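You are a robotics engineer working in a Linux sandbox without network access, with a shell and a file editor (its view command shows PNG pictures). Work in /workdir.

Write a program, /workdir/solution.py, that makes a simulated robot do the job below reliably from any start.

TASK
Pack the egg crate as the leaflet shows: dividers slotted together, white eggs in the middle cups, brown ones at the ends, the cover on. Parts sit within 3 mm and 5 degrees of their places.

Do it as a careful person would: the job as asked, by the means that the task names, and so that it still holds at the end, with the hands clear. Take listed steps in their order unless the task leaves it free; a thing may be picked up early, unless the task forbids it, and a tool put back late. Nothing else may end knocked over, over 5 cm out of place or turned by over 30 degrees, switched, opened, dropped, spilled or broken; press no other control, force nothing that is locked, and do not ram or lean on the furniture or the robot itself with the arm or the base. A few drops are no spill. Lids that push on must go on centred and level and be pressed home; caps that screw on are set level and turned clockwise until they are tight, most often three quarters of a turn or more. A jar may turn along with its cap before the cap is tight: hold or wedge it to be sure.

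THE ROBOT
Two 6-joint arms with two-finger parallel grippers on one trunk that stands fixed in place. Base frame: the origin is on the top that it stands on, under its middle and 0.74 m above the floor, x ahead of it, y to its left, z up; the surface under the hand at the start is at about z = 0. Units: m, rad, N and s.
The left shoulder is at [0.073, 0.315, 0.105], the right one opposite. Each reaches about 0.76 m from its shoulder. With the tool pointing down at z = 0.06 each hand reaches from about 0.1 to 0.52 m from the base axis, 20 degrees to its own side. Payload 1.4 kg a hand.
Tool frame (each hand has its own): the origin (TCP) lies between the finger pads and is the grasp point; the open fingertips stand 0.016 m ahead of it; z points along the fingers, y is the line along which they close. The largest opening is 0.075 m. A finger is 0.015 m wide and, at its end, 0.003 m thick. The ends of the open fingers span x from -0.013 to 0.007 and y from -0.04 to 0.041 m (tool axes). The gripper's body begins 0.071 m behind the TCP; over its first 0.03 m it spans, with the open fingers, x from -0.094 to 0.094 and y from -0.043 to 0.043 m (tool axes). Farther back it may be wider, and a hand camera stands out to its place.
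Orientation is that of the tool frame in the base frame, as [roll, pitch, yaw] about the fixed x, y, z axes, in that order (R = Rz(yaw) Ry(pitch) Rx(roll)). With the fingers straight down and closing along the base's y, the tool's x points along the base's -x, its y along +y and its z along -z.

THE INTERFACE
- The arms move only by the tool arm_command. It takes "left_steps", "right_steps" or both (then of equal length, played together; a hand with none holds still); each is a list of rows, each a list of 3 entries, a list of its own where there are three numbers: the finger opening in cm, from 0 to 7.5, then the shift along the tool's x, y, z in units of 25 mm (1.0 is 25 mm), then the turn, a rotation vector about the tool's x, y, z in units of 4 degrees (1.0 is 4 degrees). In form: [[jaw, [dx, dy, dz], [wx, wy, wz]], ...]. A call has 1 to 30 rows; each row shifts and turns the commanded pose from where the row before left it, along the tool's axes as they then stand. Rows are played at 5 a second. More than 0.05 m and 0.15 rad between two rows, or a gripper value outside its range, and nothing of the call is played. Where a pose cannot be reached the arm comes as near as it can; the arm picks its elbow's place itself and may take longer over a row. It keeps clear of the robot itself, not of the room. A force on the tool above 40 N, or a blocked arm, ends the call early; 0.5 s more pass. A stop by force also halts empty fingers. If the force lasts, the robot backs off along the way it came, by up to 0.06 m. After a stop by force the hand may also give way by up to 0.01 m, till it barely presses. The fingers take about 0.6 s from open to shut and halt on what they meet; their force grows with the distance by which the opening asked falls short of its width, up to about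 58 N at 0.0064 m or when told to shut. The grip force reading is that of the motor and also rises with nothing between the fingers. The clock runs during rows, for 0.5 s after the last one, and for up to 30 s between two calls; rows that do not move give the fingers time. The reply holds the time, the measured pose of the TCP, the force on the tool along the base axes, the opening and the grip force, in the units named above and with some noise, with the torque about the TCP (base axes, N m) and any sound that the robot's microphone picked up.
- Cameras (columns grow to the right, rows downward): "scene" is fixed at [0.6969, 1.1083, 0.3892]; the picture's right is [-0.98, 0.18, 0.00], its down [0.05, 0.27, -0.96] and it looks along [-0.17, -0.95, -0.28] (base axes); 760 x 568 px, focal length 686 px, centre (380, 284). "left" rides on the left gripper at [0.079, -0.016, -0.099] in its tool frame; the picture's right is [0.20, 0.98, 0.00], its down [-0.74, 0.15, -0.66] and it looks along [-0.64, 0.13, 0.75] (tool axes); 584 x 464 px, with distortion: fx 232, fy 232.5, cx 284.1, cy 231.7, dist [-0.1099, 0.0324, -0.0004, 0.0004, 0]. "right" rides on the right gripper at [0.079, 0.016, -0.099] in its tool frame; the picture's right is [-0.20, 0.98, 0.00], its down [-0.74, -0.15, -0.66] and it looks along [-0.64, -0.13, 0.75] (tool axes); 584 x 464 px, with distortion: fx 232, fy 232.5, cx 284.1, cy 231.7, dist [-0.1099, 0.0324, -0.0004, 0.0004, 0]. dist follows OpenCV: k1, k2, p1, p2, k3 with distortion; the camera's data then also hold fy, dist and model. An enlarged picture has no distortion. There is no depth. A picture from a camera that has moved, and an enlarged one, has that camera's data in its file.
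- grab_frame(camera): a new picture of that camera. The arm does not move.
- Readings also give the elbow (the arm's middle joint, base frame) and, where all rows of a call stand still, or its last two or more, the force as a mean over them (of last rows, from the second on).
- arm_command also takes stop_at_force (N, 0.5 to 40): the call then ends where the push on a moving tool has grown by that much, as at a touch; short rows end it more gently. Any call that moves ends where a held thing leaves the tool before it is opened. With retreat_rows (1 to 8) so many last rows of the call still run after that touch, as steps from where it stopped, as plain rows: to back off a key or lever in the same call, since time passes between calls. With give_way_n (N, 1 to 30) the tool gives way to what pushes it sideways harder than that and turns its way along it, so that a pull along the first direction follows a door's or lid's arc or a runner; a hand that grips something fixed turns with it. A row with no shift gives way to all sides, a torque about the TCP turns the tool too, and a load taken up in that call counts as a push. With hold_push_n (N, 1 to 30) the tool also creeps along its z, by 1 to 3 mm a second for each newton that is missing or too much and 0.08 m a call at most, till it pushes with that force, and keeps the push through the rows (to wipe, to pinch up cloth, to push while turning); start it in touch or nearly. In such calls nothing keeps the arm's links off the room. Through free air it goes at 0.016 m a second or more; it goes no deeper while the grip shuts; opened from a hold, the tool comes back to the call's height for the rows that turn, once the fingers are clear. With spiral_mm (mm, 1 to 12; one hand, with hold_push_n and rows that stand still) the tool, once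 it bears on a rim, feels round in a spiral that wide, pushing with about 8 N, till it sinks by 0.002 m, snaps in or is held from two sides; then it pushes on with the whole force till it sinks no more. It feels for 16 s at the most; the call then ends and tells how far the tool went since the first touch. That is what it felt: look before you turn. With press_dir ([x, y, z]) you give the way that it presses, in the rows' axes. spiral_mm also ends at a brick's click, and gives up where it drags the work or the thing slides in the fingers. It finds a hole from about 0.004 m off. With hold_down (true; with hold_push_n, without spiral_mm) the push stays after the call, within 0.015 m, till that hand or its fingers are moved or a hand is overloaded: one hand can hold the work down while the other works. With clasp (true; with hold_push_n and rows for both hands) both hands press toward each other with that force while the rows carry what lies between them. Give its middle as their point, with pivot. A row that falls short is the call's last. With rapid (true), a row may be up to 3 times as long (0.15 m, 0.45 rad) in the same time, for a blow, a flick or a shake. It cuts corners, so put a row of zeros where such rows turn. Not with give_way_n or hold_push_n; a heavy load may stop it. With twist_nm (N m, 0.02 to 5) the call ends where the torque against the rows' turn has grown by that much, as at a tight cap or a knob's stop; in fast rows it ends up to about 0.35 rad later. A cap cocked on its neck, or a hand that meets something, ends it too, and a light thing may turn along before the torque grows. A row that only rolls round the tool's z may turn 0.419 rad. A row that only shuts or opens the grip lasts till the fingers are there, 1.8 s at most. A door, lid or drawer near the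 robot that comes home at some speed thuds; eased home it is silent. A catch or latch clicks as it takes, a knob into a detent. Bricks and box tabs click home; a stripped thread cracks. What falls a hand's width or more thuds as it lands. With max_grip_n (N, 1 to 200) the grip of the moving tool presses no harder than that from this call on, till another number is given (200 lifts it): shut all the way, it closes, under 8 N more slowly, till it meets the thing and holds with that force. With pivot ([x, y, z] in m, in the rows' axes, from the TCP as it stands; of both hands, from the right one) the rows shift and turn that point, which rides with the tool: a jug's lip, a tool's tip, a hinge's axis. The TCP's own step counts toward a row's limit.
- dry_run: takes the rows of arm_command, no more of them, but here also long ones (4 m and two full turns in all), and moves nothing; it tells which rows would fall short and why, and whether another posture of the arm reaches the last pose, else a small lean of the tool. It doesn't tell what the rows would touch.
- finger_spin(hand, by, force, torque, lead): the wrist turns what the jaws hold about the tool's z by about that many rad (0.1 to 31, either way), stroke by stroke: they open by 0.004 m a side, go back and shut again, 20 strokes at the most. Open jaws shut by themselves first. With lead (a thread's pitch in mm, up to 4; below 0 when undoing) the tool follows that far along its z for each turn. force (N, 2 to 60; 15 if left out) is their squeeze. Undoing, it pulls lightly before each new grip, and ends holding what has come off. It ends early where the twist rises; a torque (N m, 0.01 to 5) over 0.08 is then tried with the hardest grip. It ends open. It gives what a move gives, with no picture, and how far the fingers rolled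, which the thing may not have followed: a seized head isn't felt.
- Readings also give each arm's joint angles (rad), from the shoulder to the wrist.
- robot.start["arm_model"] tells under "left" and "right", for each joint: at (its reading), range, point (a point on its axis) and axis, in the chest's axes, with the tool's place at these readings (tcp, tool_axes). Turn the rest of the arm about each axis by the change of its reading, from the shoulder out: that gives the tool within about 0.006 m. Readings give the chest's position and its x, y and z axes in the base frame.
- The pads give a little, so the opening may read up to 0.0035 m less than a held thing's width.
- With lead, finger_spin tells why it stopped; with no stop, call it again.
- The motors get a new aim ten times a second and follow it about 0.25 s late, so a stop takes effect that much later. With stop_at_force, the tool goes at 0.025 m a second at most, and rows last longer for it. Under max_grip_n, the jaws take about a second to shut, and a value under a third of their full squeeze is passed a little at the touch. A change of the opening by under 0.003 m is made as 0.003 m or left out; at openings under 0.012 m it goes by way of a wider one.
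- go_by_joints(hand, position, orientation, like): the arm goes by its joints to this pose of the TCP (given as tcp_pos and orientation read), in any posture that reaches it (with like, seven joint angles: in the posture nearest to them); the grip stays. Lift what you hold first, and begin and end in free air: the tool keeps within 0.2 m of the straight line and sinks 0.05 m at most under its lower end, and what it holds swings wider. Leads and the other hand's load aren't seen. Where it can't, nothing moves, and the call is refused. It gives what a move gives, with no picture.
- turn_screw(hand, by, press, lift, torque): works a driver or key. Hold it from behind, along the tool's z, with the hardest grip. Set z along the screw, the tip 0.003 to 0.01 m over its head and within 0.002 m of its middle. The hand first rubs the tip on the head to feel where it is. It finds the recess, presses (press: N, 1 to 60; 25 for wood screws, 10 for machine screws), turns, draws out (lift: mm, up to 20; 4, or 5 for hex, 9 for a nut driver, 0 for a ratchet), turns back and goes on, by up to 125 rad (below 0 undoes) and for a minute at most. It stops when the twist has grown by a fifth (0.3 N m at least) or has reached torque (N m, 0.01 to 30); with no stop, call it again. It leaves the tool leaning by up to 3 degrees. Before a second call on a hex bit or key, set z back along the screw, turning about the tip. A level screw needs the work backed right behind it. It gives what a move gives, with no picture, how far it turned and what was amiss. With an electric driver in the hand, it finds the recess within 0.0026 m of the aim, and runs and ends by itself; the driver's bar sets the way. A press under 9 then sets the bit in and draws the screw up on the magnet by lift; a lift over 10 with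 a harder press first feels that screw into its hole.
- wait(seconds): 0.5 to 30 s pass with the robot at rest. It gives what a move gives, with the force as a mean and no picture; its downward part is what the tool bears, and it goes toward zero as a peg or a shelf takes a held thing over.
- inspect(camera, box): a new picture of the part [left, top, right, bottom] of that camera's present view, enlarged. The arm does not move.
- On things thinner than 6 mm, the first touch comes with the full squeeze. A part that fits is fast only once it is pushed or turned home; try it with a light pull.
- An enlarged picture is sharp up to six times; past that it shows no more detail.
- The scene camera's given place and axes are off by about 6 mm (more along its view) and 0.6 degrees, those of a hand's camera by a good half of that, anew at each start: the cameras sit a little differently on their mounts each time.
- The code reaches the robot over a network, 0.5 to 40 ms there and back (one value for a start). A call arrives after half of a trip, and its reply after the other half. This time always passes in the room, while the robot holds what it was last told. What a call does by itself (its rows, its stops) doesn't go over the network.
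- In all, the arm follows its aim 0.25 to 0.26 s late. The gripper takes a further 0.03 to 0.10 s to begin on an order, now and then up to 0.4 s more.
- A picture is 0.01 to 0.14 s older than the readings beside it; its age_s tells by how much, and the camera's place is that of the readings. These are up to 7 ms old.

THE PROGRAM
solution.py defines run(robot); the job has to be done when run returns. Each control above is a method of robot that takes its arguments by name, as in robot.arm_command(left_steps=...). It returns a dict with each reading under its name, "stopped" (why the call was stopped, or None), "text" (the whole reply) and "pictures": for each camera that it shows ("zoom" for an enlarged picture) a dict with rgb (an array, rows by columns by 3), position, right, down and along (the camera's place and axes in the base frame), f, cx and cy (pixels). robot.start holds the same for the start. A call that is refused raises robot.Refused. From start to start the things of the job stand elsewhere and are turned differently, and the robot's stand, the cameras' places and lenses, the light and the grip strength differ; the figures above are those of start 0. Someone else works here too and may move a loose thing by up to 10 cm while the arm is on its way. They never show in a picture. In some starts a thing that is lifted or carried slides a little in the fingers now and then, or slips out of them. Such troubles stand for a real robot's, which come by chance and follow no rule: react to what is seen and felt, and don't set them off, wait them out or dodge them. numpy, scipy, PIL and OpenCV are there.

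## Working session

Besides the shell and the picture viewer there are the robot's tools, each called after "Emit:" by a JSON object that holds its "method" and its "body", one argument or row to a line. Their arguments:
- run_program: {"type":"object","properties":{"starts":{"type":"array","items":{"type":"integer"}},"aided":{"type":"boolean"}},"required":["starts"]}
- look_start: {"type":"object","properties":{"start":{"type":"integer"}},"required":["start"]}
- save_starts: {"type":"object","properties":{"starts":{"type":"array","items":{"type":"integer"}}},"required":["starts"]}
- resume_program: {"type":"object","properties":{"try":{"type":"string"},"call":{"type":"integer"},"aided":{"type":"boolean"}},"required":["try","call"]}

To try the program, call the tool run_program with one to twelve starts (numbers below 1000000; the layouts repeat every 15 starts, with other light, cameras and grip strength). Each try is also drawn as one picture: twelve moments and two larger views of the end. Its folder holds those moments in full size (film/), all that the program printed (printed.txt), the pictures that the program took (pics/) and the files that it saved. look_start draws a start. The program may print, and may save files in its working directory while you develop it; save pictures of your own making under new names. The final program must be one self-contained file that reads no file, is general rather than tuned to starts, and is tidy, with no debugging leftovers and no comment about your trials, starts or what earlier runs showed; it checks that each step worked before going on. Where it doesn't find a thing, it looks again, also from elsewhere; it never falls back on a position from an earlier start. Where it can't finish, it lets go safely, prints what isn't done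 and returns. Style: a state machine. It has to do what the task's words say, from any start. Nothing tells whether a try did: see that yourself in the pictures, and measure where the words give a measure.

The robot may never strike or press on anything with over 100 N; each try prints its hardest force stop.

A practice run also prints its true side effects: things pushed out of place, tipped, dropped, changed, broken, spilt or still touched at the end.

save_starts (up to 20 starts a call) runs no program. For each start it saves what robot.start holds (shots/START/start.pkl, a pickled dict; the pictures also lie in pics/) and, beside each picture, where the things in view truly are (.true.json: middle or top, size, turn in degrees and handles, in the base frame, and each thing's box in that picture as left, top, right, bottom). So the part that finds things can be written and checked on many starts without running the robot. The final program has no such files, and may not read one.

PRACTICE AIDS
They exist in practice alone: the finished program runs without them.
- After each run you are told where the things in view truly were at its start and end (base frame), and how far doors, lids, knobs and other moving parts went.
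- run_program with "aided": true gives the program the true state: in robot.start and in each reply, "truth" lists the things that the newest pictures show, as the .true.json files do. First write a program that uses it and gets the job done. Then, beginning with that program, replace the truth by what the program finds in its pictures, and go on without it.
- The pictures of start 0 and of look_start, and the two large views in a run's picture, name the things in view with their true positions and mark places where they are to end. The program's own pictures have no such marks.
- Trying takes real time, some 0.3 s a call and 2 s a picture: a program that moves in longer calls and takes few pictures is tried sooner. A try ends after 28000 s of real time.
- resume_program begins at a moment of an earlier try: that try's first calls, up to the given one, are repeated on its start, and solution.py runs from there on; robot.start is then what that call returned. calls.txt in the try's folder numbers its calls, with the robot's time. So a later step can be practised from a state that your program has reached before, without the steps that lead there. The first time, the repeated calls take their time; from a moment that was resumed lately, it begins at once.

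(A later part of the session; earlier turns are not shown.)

```bash
cd /workdir; cat src/11_plan.py src/12_scout.py
```

```text
# ---------------------------------------------------------------- choosing holds

class Handling:
    """One way to take a kind of thing. `holds` are tool poses in its frame, each with a cost; `turns` are
    the turns that leave the thing looking the same."""

    def __init__(self, holds, turns, width, opening, release, force, lift, least=1 * MM):
        self.holds, self.costs = np.array([T for T, _ in holds]), np.array([cost for _, cost in holds])
        self.turns = np.array([flat(0, 0, 2 * math.pi * k / turns) for k in range(turns)])
        self.width, self.opening, self.release = width, opening, release
        self.force, self.lift, self.least = force, lift, least

    def lift_for(self, place):
        return 85 * MM if place.kind == "cover" else self.lift


def pinch(tip, R):
    """The tool pose with these axes whose fingertips reach down to this point."""
    return pose(R, tip - R[:, 2] * TIP + Z * 6 * MM * abs(R[2, 0]))


def egg_holds(sideways=0.0, cost=0.0):
    """Across the widest part of the shell, from above to well below it."""
    holds = []
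    for tilt in np.arange(-90, 131, 10) * DEG:
        R = down(0, tilt)
        holds.append((pose(R, mm(0, sideways, 3.5) - R @ mm(-3.5, 0, 8)), cost))
    return holds


def tilts(low, high):
    return np.arange(low, high + 1, 5) * DEG


BY_EDGE = Handling([(pinch(mm(x, 0, 9), down(0, tilt)), abs(x) / 125)
                    for tilt in tilts(-15, 45) for x in (0, -8, 8, -15, 15)], 2, 4 * MM, 34 * MM, 12 * MM, 200, 55 * MM)
BY_SHELL = Handling(egg_holds(), 24, 43 * MM, 60 * MM, 52 * MM, 14, 55 * MM)
BY_SHELL_TIGHTLY = Handling(egg_holds(cost=1), 24, 43 * MM, 50 * MM, 50 * MM, 14, 55 * MM, least=-4 * MM)
BY_HANDLE, BY_HANDLE_FROM_AFAR = (
    Handling([(pinch(mm(x, 0, 75), down(0, tilt)), abs(x) / 40) for tilt in steep for x in offsets],
             2, 16 * MM, 44 * MM, 40 * MM, 200, 45 * MM)
    for steep, offsets in ((tilts(-20, 35), (0, 8, -8)), (tilts(0, 70), (0, -8, -20))))
BY_END = Handling([(pinch(mm(x, y, 50), down(math.pi / 2, tilt)), 1.5)
                   for tilt in tilts(0, 55) for x in (-101.5, 101.5) for y in (-34, -28, -22, 30, 38)],
                  2, 6 * MM, 30 * MM, 26 * MM, 200, 40 * MM, least=3 * MM)
BY_SLAT = Handling([(pinch(mm(x, 0, 58), down(0, tilt)), 0.6 + abs(x) / 60)
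                    for tilt in tilts(0, 65) for x in (-50, -62, -74)], 2, 26 * MM, 48 * MM, 44 * MM, 200, 40 * MM, least=3 * MM)
BY_SIDE = Handling([(pinch(mm(x, y, 56), down(0, tilt)), 1.8 + abs(x) / 100)
                    for tilt in tilts(0, 65) for x in (0, -25, -50) for y in (-63.5, 63.5)],
                   2, 22 * MM, 44 * MM, 40 * MM, 200, 40 * MM, least=3 * MM)
# The first ways bring a thing to its goal; the others will do to bring it nearer.
HANDLINGS = {"long": [BY_EDGE], "short": [BY_EDGE], "white": [BY_SHELL, BY_SHELL_TIGHTLY], "brown": [BY_SHELL, BY_SHELL_TIGHTLY],
             "cover": [BY_HANDLE, BY_HANDLE_FROM_AFAR, BY_SLAT, BY_END, BY_SIDE]}


class Plan:
    """Which arm takes which thing by which hold, and where it puts it."""

    def __init__(self, cost, arm, thing, handling, hold, place):
        self.cost, self.arm, self.thing, self.handling, self.hold, self.place = cost, arm, thing, handling, hold, place


class Planner:
    """Rates tool poses by the room that the joints and the hand have there."""

    def __init__(self, world):
        self.world, self.failed = world, []

    def rate(self, arm, tools, width, lift, bodies, least, enough=8 * MM, pivot=None):
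        """The cost of coming down to each of these tool poses; infinite where it can't be done."""
        shape, tools = tools.shape[:-2], tools.reshape(-1, 4, 4)
        q = arm.joints(tools)
        cost, some = np.full(len(tools), np.inf), np.flatnonzero(slack(q) > 0.06)
        cost[some] = 2 * np.maximum(0, 0.45 - slack(q[some])) + 0.15 * np.abs(q[some, 4:]).sum(1)
        cost[some] += 0.6 * np.maximum(0, np.arccos(-tools[some, 2, 2].clip(-1, 1)) - 10 * DEG)
        for T in self.failed:
            miss = ((tools[some] - T) * (0.2, 0.2, 0.2, 1)).reshape(-1, 16)
            cost[some] += 0.4 * np.exp(-(miss ** 2).sum(1) / (60 * MM) ** 2)
        tight = np.zeros(len(tools))
        for height in (0, 20 * MM, lift):
            if len(some):
                raised = arm.hovering(tools[some], height, pivot)
                clear = arm.clearance(raised, width, bodies, cap=enough + height / 2)
                tight[some] = np.maximum(tight[some], 1 - (clear - height / 4) / enough)
                fits = (clear > least) & (slack(arm.joints(raised)) > 0.03)
                cost[some[~fits]], some = np.inf, some[fits]
        return (cost + tight).reshape(shape)

    def put_costs(self, arm, thing, handling, holds, place):
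        """The cost of putting the thing in a place, for each of the holds and each of its turns."""
        tools, middle = place.T @ handling.turns @ holds[:, None], place.T[:3, 3]
        least, bodies = min(handling.least, 0.0) / 4 + 0.5 * MM, self.world.standing(thing)
        cost = self.rate(arm, tools, handling.release, handling.lift_for(place), bodies, least, pivot=middle)
        return cost + np.linalg.norm(middle - shoulder(arm.side))

    def pick_costs(self, arm, thing, T, handling):
        """The cost of taking a thing at pose T, for each of the holds and each of its turns."""
        tools = T @ handling.turns @ handling.holds[:, None]
        bodies = self.world.standing(thing) + [Body(thing.shape, T)] * (thing is self.world.cover)
        return self.rate(arm, tools, handling.opening, handling.lift, bodies, handling.least) + 4 * tools[..., 2, 1] ** 2

    def plan(self, thing, T, handlings, places):
        """The cheapest way to take a thing from pose T to one of these places, each given with a cost."""
        plans = []
        for arm, handling in itertools.product(self.world.arms, handlings):
            pick = self.pick_costs(arm, thing, T, handling)
            some = np.flatnonzero(np.isfinite(pick).any(1))
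            for place, extra in places if len(some) else ():
                put = self.put_costs(arm, thing, handling, handling.holds[some], place)
                total = handling.costs[some] + pick[some].min(1) + put.min(1) + extra
                k = some[total.argmin()]
                plans.append(Plan(total.min(), arm, thing, handling, handling.turns[pick[k].argmin()] @ handling.holds[k], place))
        return min((plan for plan in plans if np.isfinite(plan.cost)), key=lambda plan: plan.cost, default=None)

    def can_take(self, thing):
        return any(np.isfinite(self.pick_costs(arm, thing, thing.T, handling)).any()
                   for arm in self.world.arms for handling in HANDLINGS[thing.name])

    def direct(self, thing, goals, T=None):
        """A plan that takes a thing straight to one of its goals, or None."""
        for handling in HANDLINGS[thing.name][:2 if thing.name in EGGS else 1]:
            if plan := self.plan(thing, thing.T if T is None else T, [handling], goals):
                return plan

    def by_way_of(self, thing, rests, goals):
        """A plan that takes a thing to one of these rests from which it can go on to a goal, or None."""
        while plan := self.plan(thing, thing.T, HANDLINGS[thing.name], rests):
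            if self.direct(thing, goals, plan.place.T):
                return plan
            rests = [rest for rest in rests if rest[0] is not plan.place]

    def seat(self, arm, handling, places):
        """The best of these places for the load as it lies in the hand, and the turn that it gets there."""
        hold = inv(arm.load.estimate.T)[None]
        costs = np.array([self.put_costs(arm, arm.load, handling, hold, place)[0] + extra for place, extra in places])
        if not np.isfinite(costs).any():
            raise Setback(f"there is no way to put the {arm.load.name} one down")
        i, k = np.unravel_index(costs.argmin(), costs.shape)
        return places[i][0], handling.turns[k]

    # ---- the cover, where it stands too far away

    def table_spots(self, views, count=40):
        """Places for the cover, each with a cost, that show as bare table and are in easy reach."""
        world, cover = self.world, self.world.cover
        grid = np.stack(np.meshgrid(np.arange(0.1, 1.0, 0.01), np.arange(-0.9, 1.1, 0.01), 0.0, indexing="ij"), -1)[:, :, 0]
        bare, bodies = np.zeros(grid.shape[:2], bool), world.standing(cover)
        for view in views:
            bare |= Tones(view, world.occluders(view)).bare(grid)
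        bare = cv2.morphologyEx(bare.astype(np.uint8), cv2.MORPH_CLOSE, np.ones((3, 3))) > 0
        bare |= np.all(np.abs(apply(inv(cover.T), grid)) < mm(125, 95, 50), axis=-1)
        for body in bodies:
            bare &= body.distance(grid + Z * 4 * MM, 30 * MM) > 25 * MM
        spots = np.array([flat(x, y, yaw) for x, y, _ in grid[::3, ::3][bare[::3, ::3]] for yaw in np.arange(12) * 15 * DEG])
        outline = np.array([(x, y, 0, 1) for x in np.linspace(-0.105, 0.105, 9) for y in np.linspace(-0.075, 0.075, 7)])
        cells = np.round(((spots @ outline.T)[:, :2].swapaxes(1, 2) - grid[0, 0, :2]) / 0.01).astype(int)
        cells = np.clip(cells + 1, 0, bare.shape)
        spots = spots[np.pad(bare[:-1, :-1], 1)[cells[..., 0], cells[..., 1]].all(1)]
        tools = spots[:, None] @ BY_HANDLE.turns @ pinch(mm(0, 0, 115), down(0, 15 * DEG))
        ease = np.max([slack(arm.joints(tools)).max(1) for arm in world.arms], axis=0)
        costs = np.linalg.norm(spots[:, :3, 3] - cover.at, axis=1) + 3 * np.maximum(0, 0.4 - ease)
        chosen = []
        for k in np.argsort(costs):
            if ease[k] > 0.15 and len(chosen) < count and all(distance_between(spots[k], spots[i]) > 70 * MM for i in chosen):
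                chosen.append(k)
        return [(Place(Table, "spot", spots[k]), costs[k]) for k in chosen]

    def hook(self):
        """An arm, its tool's pose on the cover and a pull that draws the cover nearer."""
        world, cover, options = self.world, self.world.cover, []
        bodies = world.standing(cover)
        outline = apply(cover.T, cover.shape.points[cover.shape.points[:, 2] < 10 * MM])
        tips = apply(cover.T, [mm(x, s * y, 59) for x in range(-80, 81, 20) for y in (18, 22, 26, 33) for s in (-1, 1)])
        for arm, aside in itertools.product(world.arms, (0, 20 * DEG, -20 * DEG)):
            toward = unit(turn(Z * aside) @ (shoulder(arm.side) - cover.at) * (1, 1, 0))
            ways = [(tilt, roll) for tilt in tilts(20, 70) for roll in (0, -math.pi / 2, math.pi / 2)]
            axes = [down(math.atan2(-toward[1], -toward[0]), tilt) @ turn(Z * roll) for tilt, roll in ways]
            tools = np.array([[pose(R, tip - R[:, 2] * TIP) for R in axes] for tip in tips])
            cost = self.rate(arm, tools, 0.0, 40 * MM, bodies + [cover.body()], 2 * MM, enough=4 * MM)
            cost += [tilt + 0.1 * abs(roll) for tilt, roll in ways]
            cost += 8 * np.abs(np.cross(tips - cover.at, toward)[:, 2:]) + abs(aside)
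            tools, cost = tools[np.isfinite(cost)], cost[np.isfinite(cost)]
            for length in mm(30, 50, 70) if len(tools) else ():
                if min(body.distance(outline + toward * length, 30 * MM).min() for body in bodies) < 12 * MM:
                    break
                catches = arm.clearance(pose(p=toward * 18 * MM) @ tools, 0.0, [cover.body()]) < 0
                total = np.where(catches, cost, np.inf) + self.rate(arm, pose(p=toward * length) @ tools, 0.0, 40 * MM, bodies, 6 * MM)
                options.append((total.min() - 15 * length, arm, inv(cover.T) @ tools[total.argmin()], toward * length))
        best = min(options, key=lambda option: option[0], default=[np.inf])
        if not np.isfinite(best[0]):
            raise Setback("the cover is out of reach")
        return best[1:]


# ---------------------------------------------------------------- going to look

# Arms and headings (in degrees) from which the table is looked over.
LOOKOUTS = ((0, -15), (0, -65), (1, 60), (0, 35), (1, 5), (1, 110), (1, -50), (0, 85), (0, -110))
# A point beyond the open fingers that the hand's camera sees well.
BEFORE_THE_HAND = mm(-15, 0, 133)
ELBOW_ROOM = 60 * MM


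class Scout:
    """Takes the hands to where they work, or to where their cameras see what is needed."""

    def __init__(self, world, survey):
        self.world, self.survey = world, survey

    def raise_arm(self, arm, heading=None, tilt=20 * DEG):
        """Brings the hand high over its own base, looking toward a heading; tells whether it could."""
        heading = inverse_kinematics(arm.read, arm.side)[0] if heading is None else heading
        tilt = tilt if self.world.leaflet.known else max(tilt, 35 * DEG)
        posture = np.array([heading, -0.45, math.pi - tilt - CRANK - 0.97, 1.42, 0, 0])
        return arm.travel(arm.true_for(forward_kinematics(posture, arm.side)[0]), self.world.obstacles(arm))

    def go(self, arm, goal):
        """Takes a hand to a pose; the other arm makes room if it has to."""
        world, other = self.world, self.world.other(arm)
        room = arm.clearance(shifted(goal, Z * ELBOW_ROOM)[None], WIDEST, other.bodies(), arm.load_points(), ELBOW_ROOM)[0]
        if room < ELBOW_ROOM or not arm.travel(goal, world.obstacles(arm)):
            self.raise_arm(other, other.side * 60 * DEG)
            if not arm.travel(goal, world.obstacles(arm)):
                raise Setback(f"the {arm.name} arm finds no free way")

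    def views(self, first=None):
        """View after view of the table: from where the cameras are, then from the lookouts."""
        world = self.world
        if first is not None:
            yield world.picture(first.camera)
        yield world.picture(world.scene)
        for tilt, (index, heading) in itertools.product((20, 42, 0), LOOKOUTS):
            arm = world.arms[index]
            if arm.at[2] < 0.2:
                self.raise_arm(arm)
            if self.raise_arm(arm, (heading + tilt - 20) * DEG, tilt * DEG):
                yield world.picture(arm.camera)

    def views_toward(self, thing):
        """Views of the table between a thing and the nearer arm."""
        world = self.world
        arm = min(world.arms, key=lambda arm: np.linalg.norm(thing.at - shoulder(arm.side)))
        toward = thing.at - shoulder(arm.side)
        for aside in (0, 35 * DEG * arm.side):
            if self.raise_arm(arm, math.atan2(toward[1], toward[0]) + aside, 8 * DEG):
                view = world.picture(arm.camera)
                for other in (world.crate, world.rack):
                    world.observe(view, other)
                yield view
        yield world.picture(world.scene)

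    def visit(self, thing, middle, count):
        """Takes a hand in turn to so many places from which it sees a thing from different sides."""
        world, options, sides = self.world, [], []
        bodies = world.standing(thing, *world.contents(thing))
        for arm, tilt in itertools.product(world.arms, (25 * DEG, 10 * DEG, 40 * DEG)):
            yaws = np.arange(24) * 15 * DEG
            tools = np.array([pose(down(yaw, tilt), middle) @ pose(p=-BEFORE_THE_HAND) for yaw in yaws])
            room = np.minimum(slack(arm.joints(tools)), 0.4)
            for k in np.flatnonzero((room > 0.12) & (arm.clearance(tools, WIDEST, world.standing()) > 28 * MM)):
                if in_sight((tools[k] @ arm.camera.mount.T)[:3, 3], middle, bodies):
                    options.append((abs(tilt - 25 * DEG) - room[k] + 0.3 * (arm.side < 0), yaws[k], arm, tools[k]))
        while options and len(sides) < count:
            def cost(option):
                alike = [math.cos(option[1] - side) ** 2 for side in sides]
                return option[0] + 1.5 * (max(alike) if sides else -abs(math.sin(option[1] - usual)) / 2)

            usual = math.atan2(*np.mean([(math.sin(o[1]), math.cos(o[1])) for o in options], axis=0))
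            _, yaw, arm, tool = options.pop(int(np.argmin([cost(option) for option in options])))
            sides.append(yaw)
            arm.jaw = WIDEST
            self.go(arm, tool)
            yield arm

    def examine(self, egg):
        """Finds out from two sides how an egg rests on the table."""
        world, guesses, views = self.world, Stance.all_at(egg.at), 0
        for arm in self.visit(egg, egg.at, 2):
            view, views = world.picture(arm.camera, Body(BALL, egg.T), 35 * MM), views + 1
            others = world.occluders(view, egg)
            guesses = [guess.refined(view, egg.shape, others, 9 * MM) for guess in guesses]
            best = max(guesses, key=lambda guess: guess.merit)
            egg.put(Table, best.T, best.doubt + spread(mm(4, 4, 0), 0.0))
            guesses = [Stance(pose(guess.T[:3, :3], egg.at), guess.doubt, guess.support) for guess in guesses]
            if best.support < 0.45 * views:
                egg.found = False
                raise Setback(f"the {egg.name} egg isn't where it was")
```

```bash
cd /workdir; cat src/13_hands.py src/14_job.py
```

```text
# ---------------------------------------------------------------- taking and putting

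# How a thing may lie in the fingers when they have shut, and how it may slide later; about the TCP.
GRIPPED = {"flat": spread(mm(1, 0.3, 1), np.array([0.6, 0.7, 0.3]) * DEG), "round": spread(mm(1, 0.5, 1), 2 * DEG)}
SLID = {"flat": spread(mm(4, 0.3, 4), np.array([1, 5, 1]) * DEG), "round": spread(mm(4, 0.5, 4), 8 * DEG)}
KNOCKED = spread(mm(3, 3, 4), 6 * DEG)
JOSTLED = resting(1 * MM, 0.3 * DEG)
# The height over its seat at which a thing may first touch, and how widely it feels round when blocked.
ENTRY = {"long": 19 * MM, "short": 26 * MM, "cover": 20 * MM}
DITHER = {"long": (0.9 * MM, 0.5 * MM, 0.22 * DEG), "short": (0.9 * MM, 0.5 * MM, 0.33 * DEG),
          "cover": (2.5 * MM, 2.5 * MM, 0.8 * DEG)}
PUSH = 3 * MM


def build(thing):
    return "round" if thing.name in EGGS else "flat"


def misfit(thing, place):
    """The distance and the angle by which a thing is off a place."""
    off = inv(place.T) @ thing.T
    spin = 0 if thing.name in EGGS else abs(math.remainder(yaw_of(off), math.pi))
    return np.linalg.norm(off[:3, 3]), max(angle(off[:3, 2], Z), spin)


def sits(thing, place):
    distance, tilt = misfit(thing, place)
    return distance < 2.6 * MM and tilt < 3.2 * DEG


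class Hands:
    """Takes things up and puts them down, looking as it goes."""

    def __init__(self, world, survey, scout):
        self.world, self.survey, self.scout = world, survey, scout

    def look(self, camera, *things, enlarge=None, dim=True):
        """Measures these things in a new view; it is a setback if one that stands by itself has gone."""
        world = self.world
        view = world.picture(camera, enlarge and enlarge.body())
        for thing in things:
            if thing in world.arms:
                world.observe(view, thing)
            elif thing is Table:
                continue
            elif thing.holder in world.arms:
                slide = turned(about(SLID[build(thing)], thing.estimate.T[:3, 3]), thing.holder.T)
                world.observe(view, thing, 0.4, slide)
            elif thing in world.large and thing.holder is Table:
                self.survey.follow(view, thing, dim)
            elif world.observe(view, thing, 0.35, KNOCKED) is False and thing.name in EGGS:
                thing.found = False
            if thing not in world.arms and not thing.found:
                raise Setback(f"the {thing.name} one isn't where it was")

    def hover(self, arm, goal, *things):
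        """Goes to a pose that goes with these things, and sees to it that it still does."""
        planned = goal()
        self.scout.go(arm, planned)
        self.look(arm.camera, *things, dim=False)
        if distance_between(planned, goal()) > 25 * MM:
            raise Setback("things have moved")
        arm.settle(goal(), 3.5 * MM, 1.2 * DEG, 2)

    def lift(self, arm, height):
        arm.move(arm.hovering(arm.T, height)[0], 12 * MM)

    def holds(self, arm, handling):
        return max(handling.width - 5 * MM, 0.4 * MM) < arm.width < handling.width + 4 * MM

    def take(self, plan):
        arm, thing, handling = plan.arm, plan.thing, plan.handling

        def above(height):
            return arm.hovering(thing.T @ plan.hold, height)[0]

        arm.jaw = handling.opening
        self.hover(arm, lambda: above(handling.lift), arm, thing.holder, thing)
        arm.move(above(2 * MM))
        self.look(arm.camera, thing.holder, thing)
        arm.settle(above(0), 1.2 * MM, 0.7 * DEG, 4)
        # Shutting centres the thing, and squares it if it is flat.
        off = gap(np.eye(4), inv(arm.T) @ above(0)) * ((1, 0, 1, 0, 1, 0) if build(thing) == "flat" else (1, 0, 1, 1, 1, 1))
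        in_hand = nudged(np.eye(4), off) @ inv(plan.hold)
        arm.grip(0, handling.force)
        if not self.holds(arm, handling):
            arm.grip(handling.opening)
            thing.loosen(KNOCKED)
            raise Setback(f"the grip on the {thing.name} one failed")
        thing.put(arm, in_hand, about(GRIPPED[build(thing)], in_hand[:3, 3]))
        arm.load = thing
        self.lift(arm, handling.lift + 5 * MM)
        if not self.holds(arm, handling):
            raise Setback(f"the {thing.name} one slipped")

    def put(self, arm, handling, place, spin):
        """Puts the load in a place; it has that place afterwards only if it is seen to sit there."""
        world, load, holder = self.world, arm.load, place.holder
        entry = ENTRY.get(place.kind, 4 * MM)

        def above(height):
            return arm.hovering(place.T @ spin @ inv(load.estimate.T), height, place.T[:3, 3])[0]

        self.hover(arm, lambda: above(handling.lift_for(place)), holder, load)
        for _ in range(4):
            if place.kind == "cover":
                self.look(world.scene, holder, load, enlarge=load)
            arm.move(above(entry + 5 * MM), 12 * MM)
            arm.settle(above(entry + 5 * MM), 1.5 * MM, 0.5 * DEG, 2)
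            self.look(arm.camera, holder, load)
            if self.peck(arm, place.T @ spin) if place.kind in ENTRY else self.set_down(arm, place.T @ spin):
                break
            arm.aim = arm.read
            arm.rise(entry + 10 * MM, 5 * MM)
            if holder is world.crate:
                holder.loosen(JOSTLED)
        else:
            raise Setback(f"the {load.name} one doesn't go in")
        arm.grip(handling.release)
        arm.load = None
        world.seat(load, place, place.offset @ spin, placed=True)
        self.lift(arm, handling.lift)
        self.look(arm.camera, holder, load)

    def steer(self, arm, miss, drop):
        """The aim that corrects this much of the load's pose and lies so far under the hand."""
        load = arm.load
        aim = nudged(arm.aim, gap(arm.T, nudged(load.T, miss * (1, 1, 0, 1, 1, 1)) @ inv(load.estimate.T)))
        aim[2, 3] = arm.read[2, 3] - drop
        return aim

    def set_down(self, arm, seat):
        """Lowers the load until it bears lightly."""
        for _ in range(8):
            before = arm.load.at[2]
            aim = self.steer(arm, 0.6 * gap(arm.load.T, seat), 6.5 * MM)
            arm.play([between(arm.aim, aim, 0.5), aim, aim])
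            if before - arm.load.at[2] < 1.2 * MM and arm.load.at[2] < seat[2, 3] + 4 * MM:
                arm.rise(3 * MM)
                return True
        return False

    def peck(self, arm, seat):
        """Lowers the load into a narrow seat in light pecks, feeling round where it is blocked."""
        load, target, lag, blocks, touch, stuck = arm.load, seat, 1 * MM, 0, None, False
        for _ in range(40):
            height, last = load.at[2] - seat[2, 3], target
            if height < 2.5 * MM:
                return True
            if stuck:
                blocks += 1
                if blocks > 14 or height < 13 * MM and blocks > 3:
                    return False
                touch = height if touch is None else max((touch + height) / 2, touch - 0.3 * MM)
                target = seat @ flat(*DRAWS[blocks, :3] * DITHER[load.name] * min(blocks / 8, 1))
                goal = touch - PUSH
            else:
                goal = max(height - (PUSH if 9 * MM < height < 23 * MM else 2 * PUSH), -1 * MM)
            aim = self.steer(arm, 0.5 * gap(load.T, last) + gap(last, target), height - goal + lag)
            arm.play([shifted(aim, Z * h) for h in (mm(12, 12, 12, 7, 3.5, 0, 0) if stuck else mm(1.2, 0, 0))])
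            height = load.at[2] - seat[2, 3]
            stuck = height - goal > 0.55 * PUSH
            if height > 18.5 * MM and lag < 6 * MM:
                lag, stuck = lag + 0.7 * (height - goal), False
            elif stuck and height < 10 * MM and lag < 8 * MM:
                lag, stuck = lag + 1.5 * MM, False
            elif stuck and height < 5 * MM:
                return True
        return False

    def drag(self, arm, hook, pull):
        """Hooks the shut fingers into the cover's top and draws it nearer."""
        cover = self.world.cover

        def above(height):
            return arm.hovering(cover.T @ hook, height)[0]

        arm.jaw = 0.0
        self.hover(arm, lambda: above(40 * MM), cover)
        arm.move(above(18 * MM))
        self.look(arm.camera, cover)
        arm.settle(above(18 * MM), 1.5 * MM, 1 * DEG, 3)
        arm.move(above(0), 6 * MM)
        arm.settle(above(0), 2 * MM, 1.5 * DEG, 2)
        start = arm.at
        arm.shift(np.r_[pull, 0, 0, 0], 6 * MM)
        cover.put(Table, shifted(cover.T, 0.85 * (arm.at - start) * (1, 1, 0)), resting(10 * MM, 6 * DEG))
        arm.shift(np.r_[-6 * MM * unit(pull), 0, 0, 0])
        self.lift(arm, 45 * MM)
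        self.look(arm.camera, cover)


# ---------------------------------------------------------------- the job

MOST_SETBACKS, MOST_STEPS, MOST_RESEATS = 25, 200, 8


class Job:
    """The state machine: each state is a method that returns the next state."""

    def __init__(self, robot):
        self.world = World(robot)
        self.survey, self.planner = Survey(self.world), Planner(self.world)
        self.scout = Scout(self.world, self.survey)
        self.hands = Hands(self.world, self.survey, self.scout)
        self.plan, self.arm, self.examined = None, None, set()
        self.setbacks = self.reseats = 0
        self.inspected = False

    def run(self):
        state = self.search
        for step in itertools.count():
            try:
                state = state()
            except (Setback, self.world.robot.Refused) as trouble:
                print(f"Setback: {trouble}.")
                self.setbacks += 1
                state = None if state == self.retire else self.recover
            if state is None:
                return self.report()
            if self.setbacks > MOST_SETBACKS or step > MOST_STEPS:
                state = self.retire

    def open_goals(self):
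        return [goal for goal in self.world.goals if not self.fills(self.world.occupant(goal), goal)]

    def fills(self, thing, goal):
        return thing is not None and goal in self.world.goals and thing.name == goal.kind

    def free(self, places, thing):
        return [(place, 0.0) for place in places if place.kind in (thing.name, "egg" * (thing.name in EGGS))
                and self.world.occupant(place) is None]

    # ---- states

    def search(self):
        """Looks about until every thing is found, or there is nowhere left to look from."""
        for view in self.scout.views(self.arm):
            self.survey.take_in(view)
            if not self.survey.missing():
                break
        return self.choose

    def choose(self):
        """Decides on the next thing to move, in the leaflet's order."""
        world, goals = self.world, self.open_goals()
        if self.arm and self.arm.load:
            return self.put
        if not goals or not world.crate.known:
            return self.retire
        kind = goals[0].kind
        if kind == "cover" and not self.inspected:
            return self.inspect
        things = [thing for thing in world.named(*(EGG_COUNT if kind in EGGS else [kind]))
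                  if thing.known and not self.fills(thing, thing.place)]
        things.sort(key=lambda thing: (thing.place is not None, thing.name != "white"))
        for thing in things:
            if thing.name in EGGS and thing.holder is Table and thing not in self.examined:
                self.scout.examine(thing)
                self.examined.add(thing)
            self.plan = self.planner.direct(thing, self.free(world.goals, thing))
            if self.plan:
                return self.take
        for thing in things:
            rests = self.free(world.cups + world.slots, thing)
            if kind == "cover" and self.planner.can_take(thing):
                rests = self.planner.table_spots(self.scout.views_toward(thing))
            self.plan = self.planner.by_way_of(thing, rests, self.free(world.goals, thing))
            if self.plan:
                return self.take
        if kind == "cover" and things:
            return self.drag
        raise Setback(f"no {kind} one can be brought to its place")

    def take(self):
        self.arm = self.plan.arm
        try:
            self.hands.take(self.plan)
        except Setback:
            self.planner.failed.append(self.plan.thing.T @ self.plan.hold)
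            raise
        return self.put

    def put(self):
        world, arm, handling, load = self.world, self.arm, self.plan.handling, self.arm.load
        places = [(self.plan.place, 0.0)] + [(place, 2.0) for place, _ in self.free(world.goals, load) if self.plan.place in world.goals]
        places += [(place, 6.0) for place, _ in self.free(world.cups + world.slots, load)]
        place, spin = self.planner.seat(arm, handling, [entry for entry in places if entry[0].holder.known])
        self.inspected &= load is world.cover
        self.hands.put(arm, handling, place, spin)
        self.judge(load)
        return self.choose

    def judge(self, thing):
        """Takes a thing's place from it if it doesn't sit well there, so that it is put in anew."""
        if thing.place in self.world.goals and not sits(thing, thing.place) and self.reseats < MOST_RESEATS:
            print(f"The {thing.name} one doesn't sit well.")
            thing.place, self.reseats = None, self.reseats + 1

    def drag(self):
        self.arm, hook, pull = self.planner.hook()
        self.hands.drag(self.arm, hook, pull)
        return self.choose

    def inspect(self):
        """Looks the packed crate over from two sides before the cover goes on."""
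        world, crate = self.world, self.world.crate
        for self.arm in self.scout.visit(crate, crate.at + Z * 38 * MM, 2):
            self.hands.look(self.arm.camera, crate, *world.contents(crate), enlarge=crate, dim=False)
        for thing in world.contents(crate):
            self.judge(thing)
        self.inspected = True
        return self.choose

    def recover(self):
        """Finds out what the hand still holds and gets it clear."""
        arm = self.arm
        if arm is not None:
            if arm.load and not self.hands.holds(arm, self.plan.handling):
                arm.load.put(Table, arm.load.T, np.eye(6))
                arm.load.found, arm.load = False, None
            if arm.at[2] < 0.12:
                self.hands.lift(arm, 50 * MM)
        return self.search if self.survey.missing() else self.choose

    def retire(self):
        """Leaves the hands empty and clear."""
        for arm in self.world.arms:
            if arm is self.arm:
                self.scout.raise_arm(arm)

    def report(self):
        left = [goal.kind for goal in self.open_goals()]
        print(f"Not done: {', '.join(left)} not in place." if left else "The crate is packed.")


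def run(robot):
    Job(robot).run()
```

```bash
cd /workdir; cat dev/hooks.py dev/job.py dev/sum.py dev/build.sh dev/ed.py dev/vm.py dev/errmodel.py; ls runs | tail -30
```

```text
# ======== DEV HOOKS
import pickle as _pk, time as _tm
np.set_printoptions(precision=2,suppress=True,linewidth=170)
def fmt(d): return '('+' '.join(f'{x*1e3:.1f}' for x in d[:3])+' | '+' '.join(f'{x/DEG:.2f}' for x in d[3:])+')'
def truth_T(th,z=0): return flat(th['centre'][0],th['centre'][1],th['yaw']*DEG,z)
import builtins as _bi
_LOG=open('log.txt','w')
def print(*a,**k): _bi.print(*a,**k,file=_LOG,flush=True)
_N=[0]; OBS=[]; CASES=[]; LAST={}
import sys as _sys, types as _ty
_m=_ty.ModuleType('sol'); _sys.modules['sol']=_m
for _c in (Shape,EggShape,Group,Body): _c.__module__='sol'; setattr(_m,_c.__name__,_c)
_vinit=View.__init__
def _vinit2(self,picture): _vinit(self,picture); self.picture=picture; self.truth=LAST.get('truth')
View.__init__=_vinit2
class Spy:
    def __init__(s,r): s.r=r; s.start=r.start; s.Refused=r.Refused; s.n=0
    def __getattr__(s,k):
        def f(**a):
            out=getattr(s.r,k)(**a); s.n+=1; LAST['n']=s.n
            if out.get('truth'): LAST['any']=out['truth']
            if out.get('pictures'): LAST['truth']=out.get('truth')
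            for key in out:
                if any(x in key for x in('sound','heard','reach','short','microphone')): print('   !!',key,out[key])
            return out
        return f
def true_things(name=''):
    t=LAST.get('truth') or []
    t=t['things'] if isinstance(t,dict) else t
    return [x for x in t if name in x['name']]
def dev_run(body):
    def run(robot):
        t=robot.start.get('truth'); ALL['start']=(t['things'] if isinstance(t,dict) and 'things' in t else t['scene']['things'] if isinstance(t,dict) else t)
        try: body(Spy(robot))
        finally: _pk.dump(OBS,open('obs.pkl','wb')); _pk.dump(CASES,open('cases.pkl','wb'))
    return run
def _draw(view,body,others):
    e=Edges(view,body,others)
    if not hasattr(view,'canvas'): view.canvas=view.rgb.copy()
    if not len(e): return
    px=view.project(apply(body.T,e.points)); f,m=e.search(body.T,1.5,0.6)
    for p,q,mm_ in zip(px,f,m):
        ok=mm_>0.4 and np.linalg.norm(p-q)<1.05
        cv2.circle(view.canvas,(int(p[0]*16),int(p[1]*16)),11,(0,255,0) if ok else (255,0,0),-1,cv2.LINE_AA,4)
def _name(shape):
    for k,v in SHAPES.items():
        if v is shape: return k
    return 'G:'+_name(shape.bodies[0].shape) if isinstance(shape,Group) else 'hand'
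_sp=search_pose; SAVE=[1]
def search_pose(view,body,doubt,others=()):
    fit=_sp(view,body,doubt,others)
    if not hasattr(view,'n'): _N[0]+=1; view.n=_N[0]
    who=_sys._getframe(1).f_code.co_name
    if who!='search': print(f'     {who} v{view.n} {view.camera.name} {_name(body.shape)} at {fit.T[:3,3]*1e3} s{fit.support:.2f} n{fit.count}'+(f' axis {fit.T[:3,2]}' if who=='refined' else ''))
    if who in('confirm','count_eggs','refined') and fit.support>.4 or not hasattr(view,'canvas'):
        _draw(view,Body(body.shape,fit.T),others) if who!='search' else setattr(view,'canvas',view.rgb.copy()); cv2.imwrite(f'v{view.n:03d}.jpg',view.canvas[...,::-1],[1,92])
    return fit
_search=World.search
def _search2(self,view,frame,extra=0.0):
    fit=_search(self,view,frame,extra)
    b=frame.body()
    print(f'   see v{view.n} {view.camera.name} {frame.name}{" wide" if np.any(extra) else ""}: s{fit.support:.2f} n{fit.count} {fmt(gap(b.T,fit.T))}')
    _draw(view,Body(b.shape,fit.T),self.occluders(view,frame))
    cv2.imwrite(f'v{view.n:03d}.jpg',view.canvas[...,::-1],[1,92])
    if view.camera.name!='scene' and fit.info is not None and frame in self.large and frame.holder is Table or frame in self.arms and fit.info is not None:
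        a=view.camera.arm; OBS.append(dict(n=view.n,arm=a.name,read=a.read.copy(),aim=a.aim.copy(),given=view.camera.given,mount=view.camera.mount.T.copy(),load=a.load and a.load.name,name=frame.name,rel=inv(view.T)@fit.T,info=turned(fit.info,view.T[:3,:3].T),s=fit.support,count=fit.count,truth=[t for t in (LAST.get('any') or []) if 'crate' in t['name'] or 'leaflet' in t['name']]))
    if SAVE[0] and frame.name in SAVE: CASES.append(dict(n=view.n,cam=view.camera.name,pic=view.picture,VT=view.T.copy(),name=frame.name,body=b,fit=fit.T,s=fit.support,doubt=self.chart.doubt(frame,view.camera)+extra,others=self.occluders(view,frame),held=getattr(frame,'holder',None) in self.arms,truth=getattr(view,'truth',None)))
    return fit
World.search=_search2
_loosen=Thing.loosen
def _loosen2(self,doubt):
    if _sys._getframe(1).f_code.co_name=='accept': print('   JUMP',self.name)
    _loosen(self,doubt)
Thing.loosen=_loosen2
ALL={}
def compare(w):
    t=list(ALL.get('start') or []); out=[]
    for th in w.things:
        if not th.known or th.name in('board','rack') or th.holder is w.rack and th.name=='short': continue
        key={'long':'long div','short':'short div','crate':'egg crate','egg':'hen'}.get(th.name,th.name)
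        c=[x for x in t if key in x['name']]
        if not c: out.append(th.name+'?'); continue
        x=min(c,key=lambda x:np.linalg.norm(th.at[:2]-x['centre'][:2])); d=np.linalg.norm(th.at[:2]-x['centre'][:2])*1e3
        if th.name in EGGS: out.append(f"{th.name[0]}{d:.0f}"+('' if th.place else f"(tilt {angle(th.T[:3,2],Z)/DEG:.0f}/{x.get('tilt')} h{math.atan2(th.T[1,2],th.T[0,2])/DEG:.0f})"))
        else: out.append(f"{th.name[:4]} {d:.0f}/{math.remainder(yaw_of(th.T)/DEG-x['yaw'],180):.1f}")
    return ' '.join(out)
_play=Arm.play
VERB=[1]
def _play2(self,aims,**o):
    try: _play(self,aims,**o)
    finally:
        if VERB[0]: print(f'      {self.name[0]} {len(aims)}r at {self.at*1e3} lag {fmt(gap(self.read,self.aim))} F{self.force} w{self.width*1e3:.1f} g{self.squeeze}')
Arm.play=_play2

def _truth():
    t=LAST.get('any') or []
    return t['things'] if isinstance(t,dict) else t
def _near(thing):
    mid=apply(thing.T,(thing.shape.corners.min(0)+thing.shape.corners.max(0))/2)
    key={'long':'long div','short':'short div','crate':'egg crate','egg':'hen'}.get(thing.name,thing.name)
    c=[x for x in _truth() if key in x['name']]
    if not c: return ''
    x=min(c,key=lambda x:np.linalg.norm(mid-x['centre']))
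    return f"TRUE d{(mid-x['centre'])*1e3} tilt {x.get('tilt')} (est {angle(thing.T[:3,2],Z)/DEG:.1f})"
def _wrap(name):
    f=getattr(Job,name)
    def g(self):
        print(f'== {name} call {LAST.get("n")} cpu {_tm.process_time()-_T0:.0f}')
        r=f(self)
        if name=='search': print('   missing',self.survey.missing(),compare(self.world))
        if name=='choose' and r==self.take:
            p=self.plan; T=p.thing.T@p.hold
            print(f'   PLAN {p.arm.name} {p.thing.name} at {p.thing.at*1e3} {[k for k,v in globals().items() if v is p.handling][0]} cost {p.cost:.2f} tilt {angle(T[:3,2],-Z)/DEG:.0f} -> {p.place.kind} {p.place.T[:3,3]*1e3}')
        if name in('put','take'): print('   ',self.plan.thing.name,_near(self.plan.thing))
        if name=='inspect':
            for t in self.world.contents(self.world.crate): print('   INSP',t.name,t.place and fmt(gap(np.eye(4),inv(t.place.T)@t.T)),_near(t))
        return r
    setattr(Job,name,g)
_T0=_tm.process_time()
for _n in ('search','choose','take','put','drag','inspect','recover','retire'): _wrap(_n)
_steer=Hands.steer
def _steer2(self,arm,miss,drop):
    print(f'      steer z {arm.load.at[2]*1e3:.1f} miss {fmt(miss)} drop {drop*1e3:.1f} Fz {arm.force[2]}')
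    return _steer(self,arm,miss,drop)
Hands.steer=_steer2
_grip=Arm.grip
def _grip2(self,*a):
    _grip(self,*a); print(f'      grip {a} -> {self.width*1e3:.1f} {self.squeeze}')
Arm.grip=_grip2
SAVE[:]=[1,'brown','white']; VERB[0]=0
def _body(robot):
    job=Job(robot)
    try: job.run()
    except Exception:
        import traceback; print(traceback.format_exc()); _bi.print(traceback.format_exc()[-600:])
    _bi.print(f'setbacks {job.setbacks} reseats {job.reseats} open {[g.kind for g in job.open_goals()]} calls {LAST.get("n")} cpu {_tm.process_time()-_T0:.0f}')
run=dev_run(_body)
import sys,glob,re
# sum.py run [start] [-v]: short account of runs
a=[x for x in sys.argv[1:] if x!='-v']; V='-v' in sys.argv
for d in sorted(glob.glob(f'/workdir/runs/{int(a[0]):03d}_start{a[1] if len(a)>1 else "*"}'),key=lambda d:int(d.split('start')[1])):
    print('####',d.split('/')[-1]); L=open(d+'/log.txt').read().split('\n'); out=[]; insp=[]; steer=0; call=0
    for l in L:
        if l.startswith('=='):
            call=l.split()[3]
            if steer>4: out.append(f'<{steer} pecks>')
            steer=0
            if insp: out.append('INSP '+' '.join(insp)); insp=[]
            if l.split()[1] in('drag','search') and call!='None': out.append(f'{l.split()[1].upper()}@{call}')
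        elif 'steer' in l: steer+=1
        elif 'PLAN' in l:
            m=re.match(r' *PLAN (\w+) (\w+) at \[(.*?)\] (\w+) cost (\S+) tilt (\S+) -> (\w+) \[(.*?)\]',l); p=m[3].split(); q=m[8].split()
            odd=m[4] not in('BY_EDGE','BY_SHELL') or m[7] in('egg','spot') or m[2] in('brown','white') and abs(float(p[2])-38)>2.5
            out.append(f'{m[1][0].upper()}:{m[2]}/{m[6]}'+(f'({m[4][3:]} {float(p[0]):.0f},{float(p[1]):.0f},{float(p[2]):.0f}->{m[7]} {float(q[0]):.0f},{float(q[1]):.0f})' if odd else ''))
        elif 'INSP' in l:
            m=re.search(r'INSP (\w+).*tilt (\S+) \(est (\S+)\)',l)
            if m: insp.append(f'{m[1][0]}{m[2]}/{m[3]}')
        elif 'missing' in l: out.append('['+l.strip()[8:(200 if V or call=='None' else 8+l.strip()[8:].index(']')+1)]+']')
        elif 'JUMP' in l: out.append('J:'+l.split()[1])
        elif re.search(r'Setback|!!|Error|sit well|Not done|packed',l): out.append(f'\n  *{call} {l.strip()[:110]}*')
    print(' '.join(out))
#!/bin/sh
# usage: build.sh [extra dev files]
cd /workdir; cat src/[01]*.py "$@" > solution.py; python3 -m py_compile solution.py && wc -l solution.py
import glob
def sub(key,a,b,n=1):
    path=glob.glob(f'/workdir/src/{key}*')[0] if key[0].isdigit() else '/workdir/dev/'+key
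    s=open(path).read(); assert s.count(a)>=1,(path,a[:80]); open(path,'w').write(s.replace(a,b) if n==0 else s.replace(a,b,n))
def cut(key,a,b,new):
    """replace from the start of a up to (not including) b"""
    path=glob.glob(f'/workdir/src/{key}*')[0] if key[0].isdigit() else '/workdir/dev/'+key
    s=open(path).read(); i=s.index(a); j=len(s) if b is None else s.index(b,i); open(path,'w').write(s[:i]+new+s[j:])
import sys,glob,cv2
sys.path.insert(0,'/workdir/dev')
from mont import mont
# vm.py run[_start] cols scale n n n
a=sys.argv[1].split('_'); d=sorted(glob.glob(f'/workdir/runs/{int(a[0]):03d}_start{a[1] if len(a)>1 else "*"}'))[0]; ns=[int(x) for x in sys.argv[4:]]
ims=[cv2.imread(f'{d}/v{n:03d}.jpg')[...,::-1] for n in ns]
ims=[i if i.shape[1]==584 else cv2.resize(i,(584,436),interpolation=cv2.INTER_AREA) for i in ims]
mont(ims,int(sys.argv[2]),'/workdir/v/a.png',ns,float(sys.argv[3]))
exec(open('/workdir/dev/lib.py').read())
import kin0
from scipy.optimize import least_squares
S=load_shots(5); st=pickle.load(open('shots/8/start.pkl','rb')); am=st['arm_model']['left']; ch=np.array(st['chest position'])
W={'crate':(CRATE,flat(0.277,0.104,13*DEG)),'rack':(RACK,flat(0.26,0.32,-90*DEG)),'cover':(COVER,flat(0.465,0.387,133*DEG))}
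obs=[]
for t,s in S.items():
    if s['cam']!='left' or t.endswith('z'): continue
    k=t[:-1]; sh,T0=W[k]; v=View(s['pic'])
    T,sc=slide_pose(v,Body(sh,T0),grid(0.024,0.003,4*DEG,1*DEG),blur=3)
    oth=[]
    f=fit_pose([v],Body(sh,T),belief(0.02,3*DEG),reaches=(10,8,6,4,3,2,1.5))
    Tt=kin0.reading(s['read'],'left'); q=np.array(s['read']['left_joint angles'])
    print(t,f'{f.support:.2f}',fmt(gap(T0,f.T)),'| tool err in tool frame',fmt(gap(np.eye(4),inv(Tt)@T0@inv(f.T)@Tt)))
    if k!='rack': obs.append((k,q,Tt,inv(v.T)@f.T,inv(Tt)@v.T))
def res(x,use):
    r=[]
    for k,q,Tt,cb,tc in obs:
        dq=np.insert(x[:6],2,0)*use[0]
        F=kin0.fk_poe(am,ch,q+dq)@inv(kin0.fk_poe(am,ch,q))@Tt
        B=F@nudged(np.eye(4),x[6:12]*use[1])@tc@cb
        o=x[12:15] if k=='crate' else x[15:18]
        g=gap(nudged(W[k][1],np.r_[o[:2],0,0,0,o[2]]),B); r.append(np.r_[g[:3]*1e3,g[3:]/DEG*3])
    return np.r_[np.ravel(r),x[:6]/0.05,x[6:9]/0.005,x[9:12]/0.05,x[12:]/np.tile([.0004,.0004,.006],2)]
for use in((1,1),(0,1)):
    o=least_squares(res,np.zeros(18),args=(use,)); print('dq deg',o.x[:6]/DEG,'tool',fmt(o.x[6:12])); print(o.fun[:len(obs)*6].reshape(-1,6).round(1))
014_start2
014_start4
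015_start1
015_start2
015_start4
017_start0
017_start1
017_start10
017_start11
017_start12
017_start14
017_start28
017_start3
017_start5
017_start6
017_start8
017_start9
018_start0
018_start14
018_start8
018_start9
019_start2
020_start0
020_start3
020_start6
020_start8
021_start3
021_start6
021_start8
021_start9
```

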